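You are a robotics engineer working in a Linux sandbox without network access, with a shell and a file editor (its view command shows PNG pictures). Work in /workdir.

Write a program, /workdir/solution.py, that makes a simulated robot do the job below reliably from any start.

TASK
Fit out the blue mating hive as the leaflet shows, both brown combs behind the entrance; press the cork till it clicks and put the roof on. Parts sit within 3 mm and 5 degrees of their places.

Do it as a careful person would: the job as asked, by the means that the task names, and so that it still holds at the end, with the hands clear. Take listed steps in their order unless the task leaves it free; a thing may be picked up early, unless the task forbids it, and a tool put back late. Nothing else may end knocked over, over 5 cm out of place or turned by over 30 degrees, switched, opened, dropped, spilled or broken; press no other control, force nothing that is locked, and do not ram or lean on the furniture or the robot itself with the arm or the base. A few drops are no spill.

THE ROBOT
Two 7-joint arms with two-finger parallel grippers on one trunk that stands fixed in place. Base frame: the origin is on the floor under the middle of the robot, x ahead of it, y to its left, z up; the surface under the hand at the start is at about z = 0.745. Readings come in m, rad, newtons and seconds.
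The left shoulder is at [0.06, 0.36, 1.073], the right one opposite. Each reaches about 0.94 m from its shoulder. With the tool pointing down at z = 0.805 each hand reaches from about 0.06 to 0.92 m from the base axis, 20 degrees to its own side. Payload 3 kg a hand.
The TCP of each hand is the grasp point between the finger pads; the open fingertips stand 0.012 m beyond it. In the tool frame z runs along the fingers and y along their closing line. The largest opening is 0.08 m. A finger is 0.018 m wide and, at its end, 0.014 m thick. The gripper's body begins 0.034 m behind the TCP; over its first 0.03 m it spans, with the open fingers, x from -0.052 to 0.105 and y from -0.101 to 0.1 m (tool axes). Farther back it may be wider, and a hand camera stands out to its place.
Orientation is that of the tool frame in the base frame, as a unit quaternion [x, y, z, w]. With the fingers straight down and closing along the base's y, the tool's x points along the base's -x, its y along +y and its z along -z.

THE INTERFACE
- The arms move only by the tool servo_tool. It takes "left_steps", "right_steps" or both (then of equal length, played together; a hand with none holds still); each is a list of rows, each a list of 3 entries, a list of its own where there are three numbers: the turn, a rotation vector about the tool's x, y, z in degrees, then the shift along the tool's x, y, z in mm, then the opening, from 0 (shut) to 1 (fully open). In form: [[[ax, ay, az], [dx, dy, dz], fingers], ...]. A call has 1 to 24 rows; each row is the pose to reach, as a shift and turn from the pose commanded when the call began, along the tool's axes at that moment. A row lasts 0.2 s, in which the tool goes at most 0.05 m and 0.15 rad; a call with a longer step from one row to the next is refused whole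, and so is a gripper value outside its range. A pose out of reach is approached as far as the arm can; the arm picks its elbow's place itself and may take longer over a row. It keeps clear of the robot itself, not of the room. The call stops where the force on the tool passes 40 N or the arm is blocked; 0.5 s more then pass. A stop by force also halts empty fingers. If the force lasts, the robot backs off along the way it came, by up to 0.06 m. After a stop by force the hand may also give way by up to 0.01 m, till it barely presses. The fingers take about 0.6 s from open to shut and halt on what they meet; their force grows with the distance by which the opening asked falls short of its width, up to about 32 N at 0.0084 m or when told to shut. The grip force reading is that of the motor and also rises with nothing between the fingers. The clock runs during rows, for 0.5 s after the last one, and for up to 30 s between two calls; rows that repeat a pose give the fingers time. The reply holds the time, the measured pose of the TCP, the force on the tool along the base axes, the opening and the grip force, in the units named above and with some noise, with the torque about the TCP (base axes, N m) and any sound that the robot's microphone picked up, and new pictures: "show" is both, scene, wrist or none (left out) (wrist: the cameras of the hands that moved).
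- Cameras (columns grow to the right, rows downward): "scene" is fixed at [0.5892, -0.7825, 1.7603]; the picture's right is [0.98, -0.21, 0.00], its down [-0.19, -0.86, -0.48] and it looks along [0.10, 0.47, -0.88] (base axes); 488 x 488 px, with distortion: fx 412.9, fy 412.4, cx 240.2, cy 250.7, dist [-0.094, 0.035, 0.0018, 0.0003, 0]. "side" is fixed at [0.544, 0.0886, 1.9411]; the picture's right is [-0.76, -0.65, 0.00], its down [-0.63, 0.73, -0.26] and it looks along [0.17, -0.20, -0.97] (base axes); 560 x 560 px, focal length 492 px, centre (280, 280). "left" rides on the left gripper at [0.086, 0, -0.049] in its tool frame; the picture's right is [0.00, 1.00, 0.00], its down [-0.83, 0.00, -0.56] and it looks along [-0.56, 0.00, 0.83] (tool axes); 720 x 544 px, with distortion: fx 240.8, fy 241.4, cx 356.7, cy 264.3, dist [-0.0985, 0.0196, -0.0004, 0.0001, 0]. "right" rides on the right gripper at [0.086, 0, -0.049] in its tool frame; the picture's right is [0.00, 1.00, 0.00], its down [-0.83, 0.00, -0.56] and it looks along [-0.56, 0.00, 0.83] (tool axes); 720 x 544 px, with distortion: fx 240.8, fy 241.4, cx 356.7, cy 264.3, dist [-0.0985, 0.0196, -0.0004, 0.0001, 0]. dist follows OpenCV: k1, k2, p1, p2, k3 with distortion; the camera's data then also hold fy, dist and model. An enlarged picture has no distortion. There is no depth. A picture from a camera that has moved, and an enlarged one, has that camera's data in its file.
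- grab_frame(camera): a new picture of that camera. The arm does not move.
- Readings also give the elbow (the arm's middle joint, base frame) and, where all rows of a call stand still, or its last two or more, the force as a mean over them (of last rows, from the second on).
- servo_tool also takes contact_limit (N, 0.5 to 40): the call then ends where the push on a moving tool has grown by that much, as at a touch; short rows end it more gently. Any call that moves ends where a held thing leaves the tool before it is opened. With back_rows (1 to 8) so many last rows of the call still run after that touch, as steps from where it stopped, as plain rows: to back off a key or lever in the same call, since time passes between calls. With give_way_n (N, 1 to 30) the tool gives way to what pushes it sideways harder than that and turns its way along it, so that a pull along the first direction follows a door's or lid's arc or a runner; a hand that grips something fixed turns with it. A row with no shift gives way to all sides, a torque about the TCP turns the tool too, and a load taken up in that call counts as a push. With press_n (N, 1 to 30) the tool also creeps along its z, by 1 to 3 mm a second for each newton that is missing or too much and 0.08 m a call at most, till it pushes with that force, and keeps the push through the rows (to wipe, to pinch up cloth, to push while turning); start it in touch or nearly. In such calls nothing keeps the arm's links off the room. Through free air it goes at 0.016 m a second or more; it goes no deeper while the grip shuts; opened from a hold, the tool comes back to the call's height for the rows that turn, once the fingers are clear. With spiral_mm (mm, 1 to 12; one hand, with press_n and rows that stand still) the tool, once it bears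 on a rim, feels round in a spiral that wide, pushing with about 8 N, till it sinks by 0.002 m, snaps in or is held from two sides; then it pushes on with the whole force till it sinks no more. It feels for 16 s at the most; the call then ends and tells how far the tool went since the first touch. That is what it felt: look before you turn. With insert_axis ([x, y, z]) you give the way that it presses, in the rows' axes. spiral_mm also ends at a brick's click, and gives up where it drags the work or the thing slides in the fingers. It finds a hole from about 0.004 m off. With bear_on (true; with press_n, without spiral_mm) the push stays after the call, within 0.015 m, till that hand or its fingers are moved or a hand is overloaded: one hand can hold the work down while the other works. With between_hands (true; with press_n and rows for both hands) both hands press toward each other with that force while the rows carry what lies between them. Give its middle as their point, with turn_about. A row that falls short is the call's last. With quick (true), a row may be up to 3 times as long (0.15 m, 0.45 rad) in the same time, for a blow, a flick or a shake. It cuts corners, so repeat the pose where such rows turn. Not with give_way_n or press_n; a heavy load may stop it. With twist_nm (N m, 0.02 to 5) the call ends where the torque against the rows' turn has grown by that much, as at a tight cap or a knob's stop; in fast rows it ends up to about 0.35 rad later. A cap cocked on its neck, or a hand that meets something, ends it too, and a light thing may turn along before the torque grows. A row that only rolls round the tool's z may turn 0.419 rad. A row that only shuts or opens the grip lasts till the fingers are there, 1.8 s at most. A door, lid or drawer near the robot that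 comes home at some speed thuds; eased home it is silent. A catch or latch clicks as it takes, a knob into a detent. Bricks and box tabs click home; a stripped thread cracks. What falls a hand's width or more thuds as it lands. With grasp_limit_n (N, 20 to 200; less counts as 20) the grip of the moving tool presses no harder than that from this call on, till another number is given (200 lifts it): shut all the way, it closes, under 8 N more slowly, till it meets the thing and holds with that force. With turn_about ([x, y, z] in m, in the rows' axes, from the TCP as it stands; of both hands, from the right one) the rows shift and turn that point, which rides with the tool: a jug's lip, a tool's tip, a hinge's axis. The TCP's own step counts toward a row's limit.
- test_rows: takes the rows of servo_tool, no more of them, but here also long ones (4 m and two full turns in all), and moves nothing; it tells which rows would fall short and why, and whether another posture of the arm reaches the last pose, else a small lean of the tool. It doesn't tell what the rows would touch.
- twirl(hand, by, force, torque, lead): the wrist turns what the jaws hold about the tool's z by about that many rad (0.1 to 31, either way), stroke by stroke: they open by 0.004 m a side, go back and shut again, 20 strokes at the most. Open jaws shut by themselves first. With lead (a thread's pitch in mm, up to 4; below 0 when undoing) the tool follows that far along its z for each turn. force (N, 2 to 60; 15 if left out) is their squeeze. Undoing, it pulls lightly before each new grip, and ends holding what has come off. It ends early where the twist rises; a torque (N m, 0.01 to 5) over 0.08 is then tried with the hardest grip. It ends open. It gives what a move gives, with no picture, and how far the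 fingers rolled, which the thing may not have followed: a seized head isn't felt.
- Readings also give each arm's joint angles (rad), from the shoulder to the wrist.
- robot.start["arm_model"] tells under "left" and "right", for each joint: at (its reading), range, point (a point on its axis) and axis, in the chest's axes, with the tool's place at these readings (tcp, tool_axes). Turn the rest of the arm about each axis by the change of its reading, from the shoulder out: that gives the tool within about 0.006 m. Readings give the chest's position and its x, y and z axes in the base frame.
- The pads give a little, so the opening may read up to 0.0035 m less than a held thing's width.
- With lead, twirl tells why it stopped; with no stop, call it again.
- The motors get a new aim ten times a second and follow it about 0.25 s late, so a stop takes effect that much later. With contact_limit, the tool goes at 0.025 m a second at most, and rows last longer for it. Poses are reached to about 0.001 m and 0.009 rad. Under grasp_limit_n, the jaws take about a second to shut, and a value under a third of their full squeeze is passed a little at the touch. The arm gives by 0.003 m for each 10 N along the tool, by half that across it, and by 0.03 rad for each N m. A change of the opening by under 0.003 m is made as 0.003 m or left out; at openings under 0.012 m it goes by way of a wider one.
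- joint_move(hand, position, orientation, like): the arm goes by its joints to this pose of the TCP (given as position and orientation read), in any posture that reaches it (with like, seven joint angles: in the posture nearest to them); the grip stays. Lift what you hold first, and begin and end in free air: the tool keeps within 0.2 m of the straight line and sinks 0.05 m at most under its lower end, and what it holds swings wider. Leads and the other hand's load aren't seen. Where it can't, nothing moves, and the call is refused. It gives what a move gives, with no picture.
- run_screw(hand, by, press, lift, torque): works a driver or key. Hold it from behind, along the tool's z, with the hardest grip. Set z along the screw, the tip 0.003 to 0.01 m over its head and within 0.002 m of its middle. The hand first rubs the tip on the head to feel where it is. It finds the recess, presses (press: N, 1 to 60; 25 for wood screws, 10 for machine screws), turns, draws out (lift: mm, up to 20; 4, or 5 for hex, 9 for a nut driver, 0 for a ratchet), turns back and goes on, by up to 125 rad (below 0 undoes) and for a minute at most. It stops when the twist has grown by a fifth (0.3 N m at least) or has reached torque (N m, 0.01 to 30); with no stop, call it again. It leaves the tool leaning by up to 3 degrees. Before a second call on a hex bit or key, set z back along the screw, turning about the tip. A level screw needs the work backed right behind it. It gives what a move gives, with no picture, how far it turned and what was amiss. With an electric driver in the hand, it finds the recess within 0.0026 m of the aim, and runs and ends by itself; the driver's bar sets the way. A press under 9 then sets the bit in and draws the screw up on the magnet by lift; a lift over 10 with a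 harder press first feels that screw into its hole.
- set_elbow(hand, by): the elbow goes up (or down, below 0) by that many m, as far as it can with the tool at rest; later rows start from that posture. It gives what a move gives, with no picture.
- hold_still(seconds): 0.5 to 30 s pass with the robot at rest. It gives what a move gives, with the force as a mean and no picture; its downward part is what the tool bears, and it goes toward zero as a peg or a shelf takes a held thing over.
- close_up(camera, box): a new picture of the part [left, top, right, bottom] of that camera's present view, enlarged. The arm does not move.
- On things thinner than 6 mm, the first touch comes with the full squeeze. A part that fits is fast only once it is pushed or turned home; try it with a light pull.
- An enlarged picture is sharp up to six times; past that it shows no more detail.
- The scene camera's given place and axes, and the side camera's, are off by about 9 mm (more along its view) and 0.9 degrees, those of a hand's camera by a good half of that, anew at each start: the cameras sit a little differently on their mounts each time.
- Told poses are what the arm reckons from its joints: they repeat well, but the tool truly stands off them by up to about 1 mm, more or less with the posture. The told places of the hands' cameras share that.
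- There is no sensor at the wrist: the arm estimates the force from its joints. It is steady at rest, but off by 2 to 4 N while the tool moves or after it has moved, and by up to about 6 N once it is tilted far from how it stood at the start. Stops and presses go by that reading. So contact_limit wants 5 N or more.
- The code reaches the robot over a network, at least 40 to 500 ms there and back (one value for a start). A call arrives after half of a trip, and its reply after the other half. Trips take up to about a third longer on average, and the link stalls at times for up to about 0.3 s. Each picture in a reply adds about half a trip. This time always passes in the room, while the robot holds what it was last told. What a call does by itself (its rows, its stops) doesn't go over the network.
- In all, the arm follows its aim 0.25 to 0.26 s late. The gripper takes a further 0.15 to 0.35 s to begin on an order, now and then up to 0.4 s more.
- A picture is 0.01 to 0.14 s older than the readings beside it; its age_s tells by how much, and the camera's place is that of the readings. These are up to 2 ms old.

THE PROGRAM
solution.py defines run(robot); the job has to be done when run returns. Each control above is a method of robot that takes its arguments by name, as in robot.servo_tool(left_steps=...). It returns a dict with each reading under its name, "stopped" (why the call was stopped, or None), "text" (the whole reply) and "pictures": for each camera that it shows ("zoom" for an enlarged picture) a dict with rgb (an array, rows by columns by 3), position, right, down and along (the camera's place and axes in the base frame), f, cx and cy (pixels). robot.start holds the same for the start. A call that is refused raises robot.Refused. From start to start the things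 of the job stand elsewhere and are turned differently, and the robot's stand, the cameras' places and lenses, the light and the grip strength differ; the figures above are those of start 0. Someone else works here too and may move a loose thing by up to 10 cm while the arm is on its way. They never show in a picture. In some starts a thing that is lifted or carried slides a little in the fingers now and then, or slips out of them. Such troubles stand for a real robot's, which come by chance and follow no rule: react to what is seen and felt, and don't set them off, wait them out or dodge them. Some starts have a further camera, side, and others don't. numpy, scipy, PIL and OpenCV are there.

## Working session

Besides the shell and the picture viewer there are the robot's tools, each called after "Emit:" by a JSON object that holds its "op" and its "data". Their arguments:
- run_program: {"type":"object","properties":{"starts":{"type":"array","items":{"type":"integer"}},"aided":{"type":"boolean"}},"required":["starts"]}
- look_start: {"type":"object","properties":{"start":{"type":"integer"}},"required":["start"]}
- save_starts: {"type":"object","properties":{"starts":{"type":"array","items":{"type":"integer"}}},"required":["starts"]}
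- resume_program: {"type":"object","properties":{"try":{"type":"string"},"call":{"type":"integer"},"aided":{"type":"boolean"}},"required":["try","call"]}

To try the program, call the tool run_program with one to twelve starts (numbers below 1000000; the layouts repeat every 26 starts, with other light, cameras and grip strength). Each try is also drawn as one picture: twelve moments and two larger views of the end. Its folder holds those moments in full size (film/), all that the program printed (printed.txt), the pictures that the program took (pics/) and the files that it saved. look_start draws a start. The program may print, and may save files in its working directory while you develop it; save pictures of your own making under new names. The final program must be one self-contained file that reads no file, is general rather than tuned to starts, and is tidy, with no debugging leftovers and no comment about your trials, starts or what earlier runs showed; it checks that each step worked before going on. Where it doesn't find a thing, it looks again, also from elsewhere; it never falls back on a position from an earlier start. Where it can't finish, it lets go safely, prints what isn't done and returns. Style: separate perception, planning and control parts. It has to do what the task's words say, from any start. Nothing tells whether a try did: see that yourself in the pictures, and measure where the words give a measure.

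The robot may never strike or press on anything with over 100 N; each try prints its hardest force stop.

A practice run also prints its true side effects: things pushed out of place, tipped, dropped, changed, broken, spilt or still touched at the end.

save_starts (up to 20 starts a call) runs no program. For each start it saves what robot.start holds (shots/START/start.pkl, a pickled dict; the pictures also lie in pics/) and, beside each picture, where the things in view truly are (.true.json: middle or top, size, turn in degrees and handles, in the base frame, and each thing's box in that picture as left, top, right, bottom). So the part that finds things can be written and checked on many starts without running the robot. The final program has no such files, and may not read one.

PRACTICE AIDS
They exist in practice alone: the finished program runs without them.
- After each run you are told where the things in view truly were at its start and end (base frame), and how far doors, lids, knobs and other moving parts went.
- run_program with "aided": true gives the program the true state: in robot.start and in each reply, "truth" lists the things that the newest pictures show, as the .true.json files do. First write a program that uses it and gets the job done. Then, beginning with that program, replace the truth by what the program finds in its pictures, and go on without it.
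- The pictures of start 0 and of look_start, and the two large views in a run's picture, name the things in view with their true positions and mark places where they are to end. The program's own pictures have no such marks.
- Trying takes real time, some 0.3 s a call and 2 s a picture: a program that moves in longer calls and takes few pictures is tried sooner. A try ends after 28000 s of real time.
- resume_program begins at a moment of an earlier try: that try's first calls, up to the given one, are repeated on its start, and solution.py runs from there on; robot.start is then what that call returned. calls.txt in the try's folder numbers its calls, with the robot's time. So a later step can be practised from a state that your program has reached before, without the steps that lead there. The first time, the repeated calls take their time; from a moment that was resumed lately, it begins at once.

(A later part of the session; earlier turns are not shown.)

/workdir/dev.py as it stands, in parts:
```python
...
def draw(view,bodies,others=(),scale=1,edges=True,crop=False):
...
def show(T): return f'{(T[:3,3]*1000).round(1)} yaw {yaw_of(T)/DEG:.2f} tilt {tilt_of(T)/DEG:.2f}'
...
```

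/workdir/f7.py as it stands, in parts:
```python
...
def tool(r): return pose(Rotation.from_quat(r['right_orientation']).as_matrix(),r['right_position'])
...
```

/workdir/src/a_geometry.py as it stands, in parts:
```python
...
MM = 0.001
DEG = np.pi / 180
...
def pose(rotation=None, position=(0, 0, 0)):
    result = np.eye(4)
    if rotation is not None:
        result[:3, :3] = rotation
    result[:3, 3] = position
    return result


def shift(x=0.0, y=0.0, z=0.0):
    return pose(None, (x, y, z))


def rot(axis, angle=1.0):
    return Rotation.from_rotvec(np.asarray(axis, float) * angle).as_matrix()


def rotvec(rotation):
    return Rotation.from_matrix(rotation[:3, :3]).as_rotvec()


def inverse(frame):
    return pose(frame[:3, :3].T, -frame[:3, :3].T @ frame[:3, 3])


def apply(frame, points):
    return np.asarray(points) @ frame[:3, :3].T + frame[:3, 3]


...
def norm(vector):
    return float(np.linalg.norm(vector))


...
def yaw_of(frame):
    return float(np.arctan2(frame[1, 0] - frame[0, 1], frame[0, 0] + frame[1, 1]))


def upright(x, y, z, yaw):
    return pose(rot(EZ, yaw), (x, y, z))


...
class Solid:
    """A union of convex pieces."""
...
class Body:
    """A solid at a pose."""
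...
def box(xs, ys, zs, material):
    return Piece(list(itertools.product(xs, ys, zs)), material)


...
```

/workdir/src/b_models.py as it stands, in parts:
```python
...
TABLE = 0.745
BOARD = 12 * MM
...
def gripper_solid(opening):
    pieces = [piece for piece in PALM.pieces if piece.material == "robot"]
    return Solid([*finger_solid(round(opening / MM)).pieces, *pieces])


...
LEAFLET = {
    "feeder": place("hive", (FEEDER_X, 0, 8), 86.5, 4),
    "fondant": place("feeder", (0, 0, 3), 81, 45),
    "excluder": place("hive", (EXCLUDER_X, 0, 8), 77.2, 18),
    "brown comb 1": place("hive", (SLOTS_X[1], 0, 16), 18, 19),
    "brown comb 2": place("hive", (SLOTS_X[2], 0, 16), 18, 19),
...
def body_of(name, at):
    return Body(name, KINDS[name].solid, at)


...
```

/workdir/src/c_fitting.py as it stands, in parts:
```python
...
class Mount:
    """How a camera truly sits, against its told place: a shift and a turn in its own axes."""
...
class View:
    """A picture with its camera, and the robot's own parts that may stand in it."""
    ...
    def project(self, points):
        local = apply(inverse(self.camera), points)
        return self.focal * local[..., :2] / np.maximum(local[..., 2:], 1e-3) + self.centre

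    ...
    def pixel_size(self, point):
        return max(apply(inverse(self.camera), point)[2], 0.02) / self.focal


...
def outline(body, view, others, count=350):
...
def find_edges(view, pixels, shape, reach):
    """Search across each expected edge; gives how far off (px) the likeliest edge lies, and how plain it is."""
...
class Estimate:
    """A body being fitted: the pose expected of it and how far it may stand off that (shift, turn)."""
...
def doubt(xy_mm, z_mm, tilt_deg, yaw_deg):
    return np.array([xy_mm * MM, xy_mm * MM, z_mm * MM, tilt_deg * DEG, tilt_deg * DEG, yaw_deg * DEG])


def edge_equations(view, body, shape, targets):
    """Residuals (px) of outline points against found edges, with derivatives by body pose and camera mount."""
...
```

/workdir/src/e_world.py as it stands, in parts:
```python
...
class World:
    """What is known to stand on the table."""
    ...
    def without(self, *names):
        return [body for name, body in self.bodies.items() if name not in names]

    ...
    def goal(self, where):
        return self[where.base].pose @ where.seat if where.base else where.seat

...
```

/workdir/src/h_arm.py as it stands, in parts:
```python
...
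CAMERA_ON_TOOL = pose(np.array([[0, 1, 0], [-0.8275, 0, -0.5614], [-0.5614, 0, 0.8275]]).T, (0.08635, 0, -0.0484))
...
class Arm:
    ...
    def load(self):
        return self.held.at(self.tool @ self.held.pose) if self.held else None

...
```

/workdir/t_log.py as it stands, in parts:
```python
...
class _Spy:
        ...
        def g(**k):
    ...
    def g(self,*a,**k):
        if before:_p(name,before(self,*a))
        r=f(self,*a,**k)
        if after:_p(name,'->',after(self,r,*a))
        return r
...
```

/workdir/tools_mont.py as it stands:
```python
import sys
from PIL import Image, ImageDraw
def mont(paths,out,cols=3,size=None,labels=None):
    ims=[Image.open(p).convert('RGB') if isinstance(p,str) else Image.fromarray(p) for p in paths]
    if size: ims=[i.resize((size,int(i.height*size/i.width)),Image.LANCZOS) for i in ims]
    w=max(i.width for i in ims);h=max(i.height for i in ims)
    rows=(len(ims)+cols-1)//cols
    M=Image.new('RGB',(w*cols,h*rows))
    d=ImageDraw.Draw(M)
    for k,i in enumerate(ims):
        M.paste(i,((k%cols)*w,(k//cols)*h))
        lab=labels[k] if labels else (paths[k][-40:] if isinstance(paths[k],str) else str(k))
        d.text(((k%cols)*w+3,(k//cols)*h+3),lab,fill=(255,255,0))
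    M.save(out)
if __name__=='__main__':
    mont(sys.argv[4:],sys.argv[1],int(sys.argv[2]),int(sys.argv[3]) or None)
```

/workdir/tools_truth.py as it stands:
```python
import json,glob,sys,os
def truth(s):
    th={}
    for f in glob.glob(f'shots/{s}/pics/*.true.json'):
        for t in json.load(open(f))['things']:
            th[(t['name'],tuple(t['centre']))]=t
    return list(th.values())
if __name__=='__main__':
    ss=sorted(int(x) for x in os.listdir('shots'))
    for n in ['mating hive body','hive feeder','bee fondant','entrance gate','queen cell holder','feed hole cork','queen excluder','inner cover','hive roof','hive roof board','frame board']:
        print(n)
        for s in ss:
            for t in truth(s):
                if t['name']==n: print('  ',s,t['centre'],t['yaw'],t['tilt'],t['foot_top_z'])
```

Emit:
{"op": "run_program", "data": {"starts": [12], "aided": true}}

```text
start 12: the program ran to its end; ended at 558 s after 198 calls; force stops 0; side effects: none; picture: runs/010_start12/film.png
truly, at the start (base frame, m): mating hive body middle [0.698, -0.155, 0.795], turned -91.0 degrees; yellow foundation frame middle [0.833, -0.424, 0.804], turned -88.0 degrees; brown comb frame middle [0.838, -0.553, 0.804], turned -88.0 degrees; brown comb frame middle [0.832, -0.381, 0.804], turned -88.0 degrees; yellow foundation frame middle [0.835, -0.467, 0.804], turned -88.0 degrees; yellow foundation frame middle [0.837, -0.51, 0.804], turned -88.0 degrees; queen excluder middle [0.83, -0.328, 0.799], turned -88.0 degrees; hive feeder middle [0.701, -0.548, 0.799], turned -88.0 degrees; bee fondant middle [0.698, -0.468, 0.79], turned -88.0 degrees; entrance gate middle [0.649, -0.367, 0.782], turned -88.0 degrees; inner cover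 middle [0.709, 0.182, 0.767], turned 79.0 degrees; queen cell holder middle [0.722, -0.392, 0.784], turned -88.0 degrees; hive roof middle [0.925, 0.226, 0.788], turned 100.0 degrees; feed hole cork middle [0.72, -0.337, 0.794], turned -88.0 degrees
truly, at the end (base frame, m): mating hive body middle [0.698, -0.155, 0.795], turned -91.0 degrees; yellow foundation frame middle [0.833, -0.424, 0.804], turned -88.0 degrees; brown comb frame middle [0.838, -0.553, 0.804], turned -88.0 degrees; brown comb frame middle [0.832, -0.381, 0.804], turned -88.0 degrees; yellow foundation frame middle [0.835, -0.467, 0.804], turned -88.0 degrees; yellow foundation frame middle [0.837, -0.51, 0.804], turned -88.0 degrees; queen excluder middle [0.83, -0.328, 0.799], turned -88.0 degrees; hive feeder middle [0.708, -0.24, 0.795], turned 89.0 degrees; bee fondant middle [0.698, -0.468, 0.79], turned -88.0 degrees; entrance gate middle [0.649, -0.367, 0.782], turned -88.0 degrees; inner cover middle [0.709, 0.182, 0.767], turned 79.0 degrees; queen cell holder middle [0.722, -0.392, 0.784], turned -88.0 degrees; hive roof middle [0.925, 0.226, 0.788], turned 100.0 degrees; feed hole cork middle [0.72, -0.337, 0.794], turned -88.0 degrees
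rn about the tool's z of: [2.269, -4.538] F [0.5 0.2 0.7] z 830.8
[181 727s] grip -> width 3.1 F [0.5 0.2 0.7]
[182 731s]    reply None right joints allow a turn about the tool's z of: [2.269, -4.538] F [ 1.   0.6 -1.4] z 855.1
[183 735s]    reply None right joints allow a turn about the tool's z of: [1.745, -4.538] F [ 0.4  0.2 -0.8] z 960.7
[184 737s]    reply None right joints allow a turn about the tool's z of: [1.745, -4.363] F [ 1.  -0.3  0. ] z 958.4
[185 740s] load feeder 0.52/1999 [3.  0.  0.2] [-0.1  1.7 -0.1]  true[ 0.1 -0.4 -0.6] tilt 2/2
[185 740s] follow hive True 0.83/3952 [0.4 0.1 0.5] [-0.1 -0.1 -0.1]  true[-1.2  0.   0.2] tilt 0/0
[186 745s]    reply None right joints allow a turn about the tool's z of: [1.745, -4.538] F [ 1.2  0.2 -0.5] z 923.6
[187 748s] load feeder 0.50/2039 [ 0.1 -0.1  0.2] [ 0.1  0.2 -0. ]  true[-0.5 -0.9 -0.7] tilt 1/1
[187 748s] follow hive True 0.82/4262 [ 0.1 -0.1 -0.2] [ 0.1 -0.  -0. ]  true[-1.4 -0.  -0. ] tilt 0/0
[188 753s]    reply None right joints allow a turn about the tool's z of: [1.745, -4.538] F [ 1.1 -0.1 -0.1] z 922.1
[189 763s]    reply None right joints allow a turn about the tool's z of: [2.269, -4.538] F [ 0.   0.4 -1.3] z 852.0
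[190 767s]    reply None right joints allow a turn about the tool's z of: [2.269, -4.538] F [ 0.7 -0.2  0.5] z 831.5
[190 767s] insert -> True above seat [ 0.2 -0.3  0.2] [-0.1 -0.1  0.2] F [ 0.7 -0.2  0.5]
[191 770s]    reply None right joints allow a turn about the tool's z of: [2.269, -4.538] F [ 0.8 -0.4  1.1] z 831.6
[192 772s]    reply None right joints allow a turn about the tool's z of: [2.269, -4.538] F [ 0.9 -0.3 -0.6] z 861.6
[193 774s]    reply None right joints allow a turn about the tool's z of: [2.269, -4.538] F [ 1.4 -0.4 -0.4] z 892.7
[194 776s]    reply None right joints allow a turn about the tool's z of: [1.222, -4.887] F [0.6 0.1 0. ] z 915.3
[196 782s]    reply None right joints allow a turn about the tool's z of: [2.618, -3.491] F [ 0.3 -0.4  0. ] z 915.5
[197 783s] follow hive True 0.67/12243 [-0.3  0.2 -0.2] [0.1 0.  0.1]  true[-1.2  0.3 -0.2] tilt 0/0
[197 784s] SEAT feeder 0.35/4758 off 3.0mm 3.3deg [ 1.  -4.8  1.7] [-3.3 -0.3  0.4]  true[1.5 0.6 1.2] tilt 3/0
[198 790s]    reply None right joints allow a turn about the tool's z of: [3.491, -4.014] F [ 1.2  0.6 -0.8] z 1073.5
Not done: feeder, fondant, excluder, brown comb 1, brown comb 2, yellow frame 1, yellow frame 2, yellow frame 3, gate, inner cover, cell holder, cork, roof
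[198 790s] end
```

```bash
cd /workdir && grep -v "reply None" runs/010_start12/printed.txt | head -70; cd runs/010_start12; ls *.jpg | head -30; python3 ../../tools_mont.py ../../v/m.png 2 0 $(ls o*sfeeder.jpg | head -2) $(ls o*hfeeder.jpg | head -2)
```

```text
[13 35s] locate hive 0.39  [ 706. -154.  795.] yaw -92  true[ 8.   1.3 -0.1] tilt 0/0
[19 56s] calibrate -> right True [ 2.  -3.1 -4.8] [ 0.55 -0.47 -0.38] true[-1.2  0.2 -0.1] tilt 0/0
[27 86s] calibrate -> left True [ -1.6   4.7 -10. ] [-0.05  0.03  0.01] true[-0.7 -0.4 -0.1] tilt 0/0
[27 91s] locate frame board 0.45  [ 770. -444.  790.] yaw -87  true[1.3 2.2 0. ] tilt 0/0
[27 95s] locate feeder 0.47  [ 700. -547.  798.] yaw 93  true[-1.   1.  -1.2] tilt 2/0
[27 101s] locate fondant 0.38  [ 697. -469.  790.] yaw 93  true[-1.4 -0.6  0.3] tilt 2/0
[27 103s] locate gate 0.52 frame board [ 649. -367.  783.] yaw -86  true[-0.4  0.   1. ] tilt 2/4
[27 104s] locate cell holder 0.59 frame board [ 722. -392.  785.] yaw -87  true[-0.2 -0.3  1.2] tilt 0/0
[27 105s] locate cork 0.59 frame board [ 720. -337.  794.] yaw -87  true[-0.4 -0.1  0. ] tilt 1/0
[27 107s] locate excluder 0.49 frame board [ 831. -328.  799.] yaw -87  true[ 1.3 -0.2 -0.2] tilt 0/0
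[27 111s] locate yellow frame 1 0.48  [ 835. -511.  805.] yaw -88  true[-2.1 -1.   0.6] tilt 0/0
[27 115s] locate yellow frame 2 0.47  [ 833. -469.  805.] yaw -88  true[-1.7 -1.6  0.7] tilt 1/0
[27 118s] locate yellow frame 3 0.46  [ 832. -425.  805.] yaw -88  true[-1.1 -0.9  0.9] tilt 1/0
[27 119s] locate brown comb 1 0.74  [ 837. -554.  804.] yaw -88  true[-0.9 -1.   0.4] tilt 1/0
[27 123s] locate brown comb 2 0.52  [ 829. -382.  805.] yaw -88  true[-2.6 -1.   0.6] tilt 0/0
[27 125s] locate roof 0.78  [924. 225. 790.] yaw 100  true[-0.8 -1.1  1.5] tilt 1/0
[27 128s] locate inner cover 0.71  [709. 181. 766.] yaw 79  true[ 0.4 -0.8 -0.7] tilt 7/7
[27 131s] locate roof board 0.69  [850. 237. 751.] yaw 103  true[ 0.7 -1.  -0.1] tilt 0/0
[27 131s] step =========== feeder
[33 174s] locate feeder 0.55  [ 701. -548.  798.] yaw 92  true[-0.4  0.1 -0.6] tilt 0/0
[33 175s] from_table -> r c=0.0 w=3 tcp=[24, 0, 78] lean=0 hd=2 to hive lean=0 hd=-2
[35 181s] follow feeder False 0.51/2288 [-0.6  0.2  0.2] [0.2 0.3 0. ]  true[-0.5 -0.4 -0.4] tilt 0/0
feeder: the feeder is not where it was
[39 195s] locate feeder 0.52  [ 700. -548.  799.] yaw 92  true[-0.6  0.3 -0.2] tilt 0/0
[39 196s] from_table -> r c=0.8 w=3 tcp=[24, 0, 78] lean=0 hd=2 to hive lean=0 hd=178
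[41 202s] follow feeder True 0.47/2253 [-0.6 -0.6 -0.2] [-0.2  0.2  0.3]  true[-0.2 -0.2 -0.4] tilt 0/0
[43 211s] grip -> width 3.1 F [ 0.3 -0.2  1.7]
[48 248s] load feeder 0.53/2002 [0.7 0.5 0.7] [-0.2  0.5 -0.2]  true[-1.2 -0.3 -0.9] tilt 1/0
[48 248s] follow hive True 0.90/3903 [-0.6 -0.9 -0.2] [-0.1 -0.  -0. ]  true[-1.5  0.2 -0.2] tilt 0/0
[50 258s] load feeder 0.49/2046 [-0.1  0.3  0.2] [-0.1  0.   0.1]  true[-1.2 -0.6 -0.9] tilt 1/0
[50 258s] follow hive True 0.86/4207 [0.1 0.4 0.1] [-0. -0. -0.]  true[-1.1  0.1 -0.1] tilt 0/0
[53 282s] insert -> True above seat [-0.2 -1.  -0.1] [-0.3  0.   0.1] F [ 1.1 -0.3 -0.5]
[61 308s] follow hive True 0.65/12069 [-0.1 -0.2 -0.1] [0.  0.2 0.1]  true[-1.2  0.1 -0.2] tilt 0/0
[61 309s] SEAT feeder 0.40/4706 off 3.1mm 2.8deg [ 0.6 -4.8  1.4] [-2.8  0.1  0.1]  true[0.9 0.4 0.8] tilt 3/0
[61 309s] from_table -> r c=0.1 w=3 tcp=[24, 0, 78] lean=3 hd=-1 to hive lean=0 hd=-2
[63 315s] follow feeder True 0.42/2059 [ 0.3  1.1 -0.9] [ 1.2 -0.6  0.2]  true[ 0.6  0.2 -0.1] tilt 2/0
[65 323s] grip -> width 3.1 F [-0.1  0.1  0.3]
[70 341s] load feeder 0.57/1964 [ 2.4 -0.   0.6] [-0.   1.2  0.1]  true[-0.9  0.1 -0.7] tilt 1/2
[70 341s] follow hive True 0.86/3958 [ 0.  -0.1  0.3] [-0.  -0.1 -0. ]  true[-1.3  0.1  0. ] tilt 0/0
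[72 350s] load feeder 0.53/2050 [ 0.1 -0.1  0.1] [ 0.   0.1 -0. ]  true[-0.1 -0.1 -1. ] tilt 1/0
[72 350s] follow hive True 0.79/4267 [ 0.2  0.2 -0. ] [ 0. -0.  0.]  true[-1.2 -0.1 -0. ] tilt 0/0
[75 369s] insert -> True above seat [ 0.5 -0.1  0.3] [-0.1 -0.2  0.1] F [0.8 1.1 0.1]
[82 386s] follow hive True 0.64/12113 [-0.5  0.1 -0.3] [0.  0.1 0. ]  true[-1.1  0.3 -0.3] tilt 0/0
[82 386s] SEAT feeder 0.38/4631 off 3.1mm 3.9deg [-0.1 -5.3  1.9] [-3.8  0.3  0.3]  true[1.7 0.  1.2] tilt 4/0
[82 386s] from_table -> r c=0.1 w=3 tcp=[24, 0, 78] lean=4 hd=-1 to hive lean=0 hd=-2
[84 394s] follow feeder True 0.45/1835 [ 0.3  2.6 -1.1] [ 1.8 -0.4  0.1]  true[ 0.5 -0.   0. ] tilt 2/0
[86 405s] grip -> width 3.1 F [0.3 0.8 0.9]
[91 426s] load feeder 0.56/1978 [1.9 0.1 0.6] [-0.1  1.7 -0. ]  true[-0.2  0.2 -0.3] tilt 2/2
[91 426s] follow hive True 0.85/3969 [ 0.4 -0.2  0.2] [-0.1 -0.1 -0.1]  true[-1.2 -0.1 -0.1] tilt 0/0
[93 437s] load feeder 0.52/2028 [ 0.1 -0.2  0.1] [0.1 0.1 0. ]  true[-0.4 -0.3 -1.1] tilt 1/1
[93 437s] follow hive True 0.82/4271 [-0.  -0.1  0.3] [ 0. -0.  0.]  true[-1.3 -0.   0.1] tilt 0/0
[96 456s] insert -> True above seat [ 0.3 -0.4  0.6] [-0.2 -0.2  0. ] F [ 1.4 -0.2 -0.6]
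[103 470s] follow hive True 0.63/12113 [-0.3  0.2 -0.3] [0.  0.1 0.1]  true[-1.2  0.2 -0.2] tilt 0/0
[103 471s] SEAT feeder 0.34/4616 off 3.2mm 3.9deg [-0.  -5.3  2.1] [-3.9  0.4  0. ]  true[2.6 0.  1.5] tilt 4/0
[103 471s] from_table -> r c=0.1 w=3 tcp=[24, 0, 78] lean=4 hd=-2 to hive lean=0 hd=-2
[105 476s] follow feeder True 0.51/1825 [ 0.6  2.9 -1.5] [ 2.  -0.8  0.3]  true[ 1.3  0.  -0.1] tilt 2/0
[107 481s] grip -> width 3.1 F [0.9 0.8 1.4]
[111 492s] load feeder 0.55/2008 [ 2.4 -0.2  1.1] [-0.1  1.5 -0.1]  true[-0.3 -0.8 -0.8] tilt 2/2
[111 492s] follow hive True 0.81/3950 [ 0.  -0.1  0.3] [-0.1 -0.  -0.1]  true[-1.2  0.2  0.1] tilt 0/0
[113 500s] load feeder 0.53/2027 [ 0.1 -0.1 -0. ] [ 0.1  0.  -0.1]  true[-0.5 -0.9 -0.9] tilt 1/1
[113 500s] follow hive True 0.81/4299 [0.3 0.  0. ] [ 0.1  0.  -0. ]  true[-1.3 -0.1  0.1] tilt 0/0
[116 520s] insert -> True above seat [ 0.4 -0.3  0.8] [-0.  -0.1  0.4] F [ 0.5 -0.9 -0.1]
[123 538s] follow hive True 0.65/12033 [-0.2  0.2 -0.3] [0.  0.1 0.1]  true[-1.1  0.1 -0.3] tilt 0/0
[123 539s] SEAT feeder 0.36/4708 off 3.1mm 3.8deg [ 0.7 -5.   2. ] [-3.7  0.4  0.5]  true[ 1.5 -0.3  1.3] tilt 4/0
[123 539s] from_table -> r c=0.1 w=3 tcp=[24, 0, 78] lean=4 hd=-1 to hive lean=0 hd=-2
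[125 545s] follow feeder True 0.39/1843 [-0.4  2.9 -0.6] [ 2.   0.1 -0.3]  true[ 0.1 -0.7  0.6] tilt 2/0
[127 552s] grip -> width 3.1 F [ 1.3 -0.8 -0.1]
[132 568s] load feeder 0.55/1927 [1.8 0.2 0.5] [-0.1  1.3  0.1]  true[-0.4 -0.2 -1.2] tilt 1/2
[132 568s] follow hive True 0.84/3948 [ 0.2 -0.1  0.2] [-0.1 -0.1 -0. ]  true[-1.1 -0.  -0. ] tilt 0/0
[134 576s] load feeder 0.52/1992 [ 0.  -0.3  0.2] [ 0.2  0.1 -0.1]  true[ 0.  -0.8 -0.9] tilt 1/1
o031_lfeeder.jpg
o033_lfeeder.jpg
o035_ffeeder.jpg
o037_lfeeder.jpg
o039_lfeeder.jpg
o041_ffeeder.jpg
o048_fhive.jpg
o048_hfeeder.jpg
o050_fhive.jpg
o050_hfeeder.jpg
o059_fhive.jpg
o059_sfeeder.jpg
o061_fhive.jpg
o061_sfeeder.jpg
o063_ffeeder.jpg
o070_fhive.jpg
o070_hfeeder.jpg
o072_fhive.jpg
o072_hfeeder.jpg
o080_fhive.jpg
o080_sfeeder.jpg
o082_fhive.jpg
o082_sfeeder.jpg
o084_ffeeder.jpg
o091_fhive.jpg
o091_hfeeder.jpg
o093_fhive.jpg
o093_hfeeder.jpg
o101_fhive.jpg
o101_sfeeder.jpg
```

View /workdir/v/m.png

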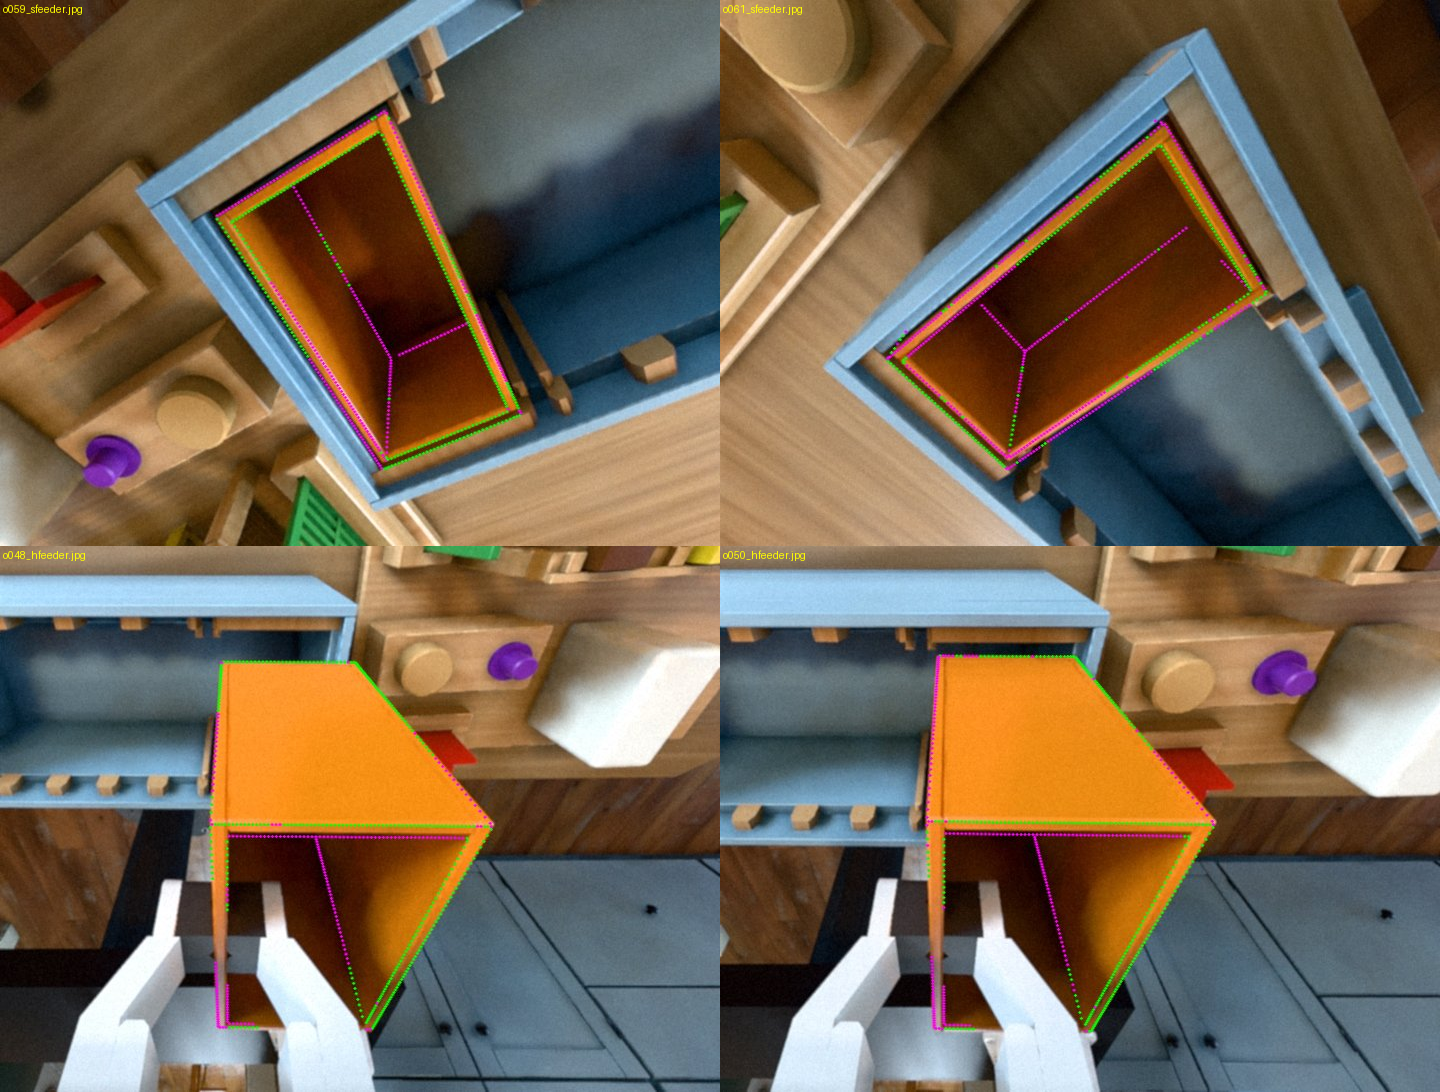

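```bash
cd /workdir && sed -n 1,62p runs/010_start12/calls.txt | awk '{printf "%s:%s:%s ", $1,$2,substr($4,1,5)}'; echo; cat >> dev.py <<'EOF'
def runlog(run):
    L=pickle.load(open(glob.glob(f'runs/{run}*/log.pkl')[0],'rb'));out={}
    for l in L:
        l['rgb']=cv2.imdecode(l['rgb'],cv2.IMREAD_UNCHANGED);out[l['n']]=l
    last={l['side']:l['mount'] for l in L};ms={}
    for h in last: ms[h]=Mount((4*MM,4*MM,8*MM),.6*DEG);ms[h].error=last[h].copy()
    V={}
    for n,l in out.items():
        v=View(l,ms[l['side']]);v.tool=v.told@inverse(CAMERA_ON_TOOL);v.robot_parts=[Body('gripper',gripper_solid(l['width']),v.tool)];v.number=n
        v.world=World();v.world.bodies={k:body_of(k,T) for k,T in l['world'].items()};v.world.bases=dict(l['bases'])
        v.load=l['held'] and body_of(l['held'][0],v.tool@l['held'][1]);v.side=l['side'];V[n]=v
    return V,ms
def fit_shape(build,params,items,mounts=(),free=None,reaches=(2,1.5,1,0.7,0.5,0.5),sd=2):
    """items: list of (Estimate, views, others); all share the solid build(**params)"""
    free=free or list(params);p0=dict(params);params=dict(params)
    for reach_mm in reaches:
        solid=build(**params);D=[]
        for k in free:
            q=dict(params);q[k]+=0.01;D.append((build(**q).points-solid.points)/0.01)
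        D=np.array(D);n=len(free);size=n+6*len(items)+6*len(mounts);M=[];E=solid.points[solid.edge_ends];ab=E[:,1]-E[:,0]
        for i,(e,views,others) in enumerate(items):
            e.body.solid=solid
            for v in views:
                s=outline(e.body,v,others,600)
                if not len(s.local):continue
                reach=max(2.5,reach_mm*MM/v.pixel_size(e.body.middle));px=v.project(apply(e.body.pose,s.local))
                off,w=find_edges(v,px,s,reach)
                t=np.clip(((s.local[:,None]-E[:,0])*ab).sum(2)/(ab**2).sum(1),0,1);k=np.linalg.norm(E[:,0]+t[...,None]*ab-s.local[:,None],axis=2).argmin(1)
                sh=t[np.arange(len(k)),k];en=solid.edge_ends[k]
                dl=D[:,en[:,0]]*(1-sh)[None,:,None]+D[:,en[:,1]]*sh[None,:,None]
                M.append((i,v,s,px+off[:,None]*s.normal,w,reach,dl))
        for it in range(5):
            N=np.zeros((size,size));g=np.zeros(size)
            for i,v,s,t,w,reach,dl in M:
                b=items[i][0].body;r,jb,jm=edge_equations(v,b,s,t);J=np.zeros((len(r),size))
                J[:,:n]=np.einsum('pnk,nk->np',dl,jb[:,:3]@b.pose[:3,:3]);J[:,n+6*i:n+6*i+6]=jb
                if v.mount in mounts: a=n+6*len(items)+6*list(mounts).index(v.mount);J[:,a:a+6]=jm
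                sc=max(0.4*reach,1);W=w/(1+(r/sc)**2)**2/(2*sc)**2;N+=J.T@(J*W[:,None]);g+=J.T@(r*W)
            N[:n,:n]+=np.eye(n)/sd**2;g[:n]+=np.array([params[k]-p0[k] for k in free])/sd**2
            for i,(e,_,_) in enumerate(items):
                bl=slice(n+6*i,n+6*i+6);ax=np.kron(np.eye(2),e.axes);S=ax@np.diag(e.doubt**-2.)@ax.T
                off=np.r_[e.body.middle-apply(e.expected,e.body.solid.centre),rotvec(e.body.pose[:3,:3]@e.expected[:3,:3].T)]
                N[bl,bl]+=S;g[bl]+=S@off
            for i,m in enumerate(mounts):
                bl=slice(n+6*len(items)+6*i,n+6*len(items)+6*i+6);N[bl,bl]+=np.diag(m.doubt**-2.);g[bl]+=m.error/m.doubt**2
            st=-np.linalg.solve(N,g)
            for k,d in zip(free,st):params[k]+=d
            for m in M: m[2].local=m[2].local+np.einsum('pnk,p->nk',m[6],st[:n])
            for (e,_,_),c in zip(items,st[n:].reshape(-1,6)):
                mid=e.body.middle;e.body.pose=pose(rot(c[3:]),mid+c[:3])@shift(*-mid)@e.body.pose
            for m,c in zip(mounts,st[n+6*len(items):].reshape(-1,6)):m.error=m.error+c
    sds=np.sqrt(np.diag(np.linalg.inv(N)))
    print(', '.join(f'{k}={params[k]:.2f}({s:.2f})' for k,s in zip(free,sds)))
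    for e,_,_ in items: e.body.solid=build(**params)
    return params
def level(T,z): return upright(T[0,3],T[1,3],z,yaw_of(T))
EOF
cat > s1.py <<'EOF'
from dev import *
V,ms=runlog('010')
def b(hx,hy,ix,iy,h,f):
    P=[box((-ix,ix),(-iy,iy),(0,f),'orange')]
    for s in(-1,1):P+=[box((s*ix,s*hx),(-hy,hy),(0,h),'orange'),box((-ix,ix),(s*iy,s*hy),(0,h),'orange')]
    return Solid(P)
w=V[41].world;e1=Estimate(body_of('feeder',level(w['feeder'].pose,TABLE+BOARD)),doubt(3,.2,.1,3))
w2=V[61].world;e2=Estimate(body_of('feeder',w2.goal(LEAFLET['feeder'])),doubt(3,.3,.1,3))
e3=Estimate(V[50].load,doubt(2,2,2,2))
items=[(e1,[V[k] for k in(31,33,35,37,39,41)],w.without('feeder')),(e2,[V[59],V[61]],w2.without('feeder')),(e3,[V[50]],w2.without('feeder'))]
fit_shape(b,dict(hx=25,hy=46.5,ix=22,iy=43.5,h=84,f=3),items)
print(show(inverse(w2['hive'].pose)@e2.body.pose),show(e1.body.pose),show(inverse(V[50].tool)@e3.body.pose))
mont([draw(V[31],[e1.body],w.without('feeder')),draw(V[41],[e1.body],w.without('feeder')),draw(V[59],[e2.body],w2.without('feeder')),draw(V[50],[e3.body])],'v/m.png',2)
EOF
python3 s1.py
```

```text
1:2.7:servo 2:6.0:servo 3:6.6:close 4:11.1:servo 5:11.6:close 6:17.8:servo 7:19.4:servo 8:23.2:servo 9:23.6:close 10:27.0:servo 11:27.5:close 12:31.0:servo 13:31.4:close 14:39.9:servo 15:40.4:close 16:44.6:servo 17:45.1:close 18:49.5:servo 19:50.0:close 20:56.9:servo 21:62.7:servo 22:64.9:servo 23:65.4:close 24:69.8:servo 25:70.2:close 26:74.5:servo 27:75.0:close 28:111.0:servo 29:112.9:servo 30:116.9:servo 31:117.4:close 32:122.7:servo 33:123.2:close 34:128.3:servo 35:128.8:close 36:134.0:servo 37:134.5:close 38:139.8:servo 39:140.2:close 40:145.2:servo 41:145.6:close 42:151.8:servo 43:153.4:servo 44:155.8:servo 45:157.9:servo 46:163.9:servo 47:168.4:servo 48:168.9:close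 49:172.5:servo 50:172.9:close 51:175.5:servo 52:181.3:servo 53:183.9:servo 54:185.4:servo 55:187.5:servo 56:190.2:servo 57:196.0:servo 58:201.2:servo 59:201.7:close 60:206.6:servo 61:207.1:close 62:211.6:servo 
hx=25.16(0.03), hy=46.37(0.04), ix=21.94(0.03), iy=43.76(0.04), h=83.32(0.16), f=5.51(0.49)
[84.4  0.9  7.8] yaw 0.09 tilt 0.01 [ 700.5 -548.3  757.1] yaw 91.90 tilt 0.05 [ 0.9 23.9 78.2] yaw -90.17 tilt 178.66
```

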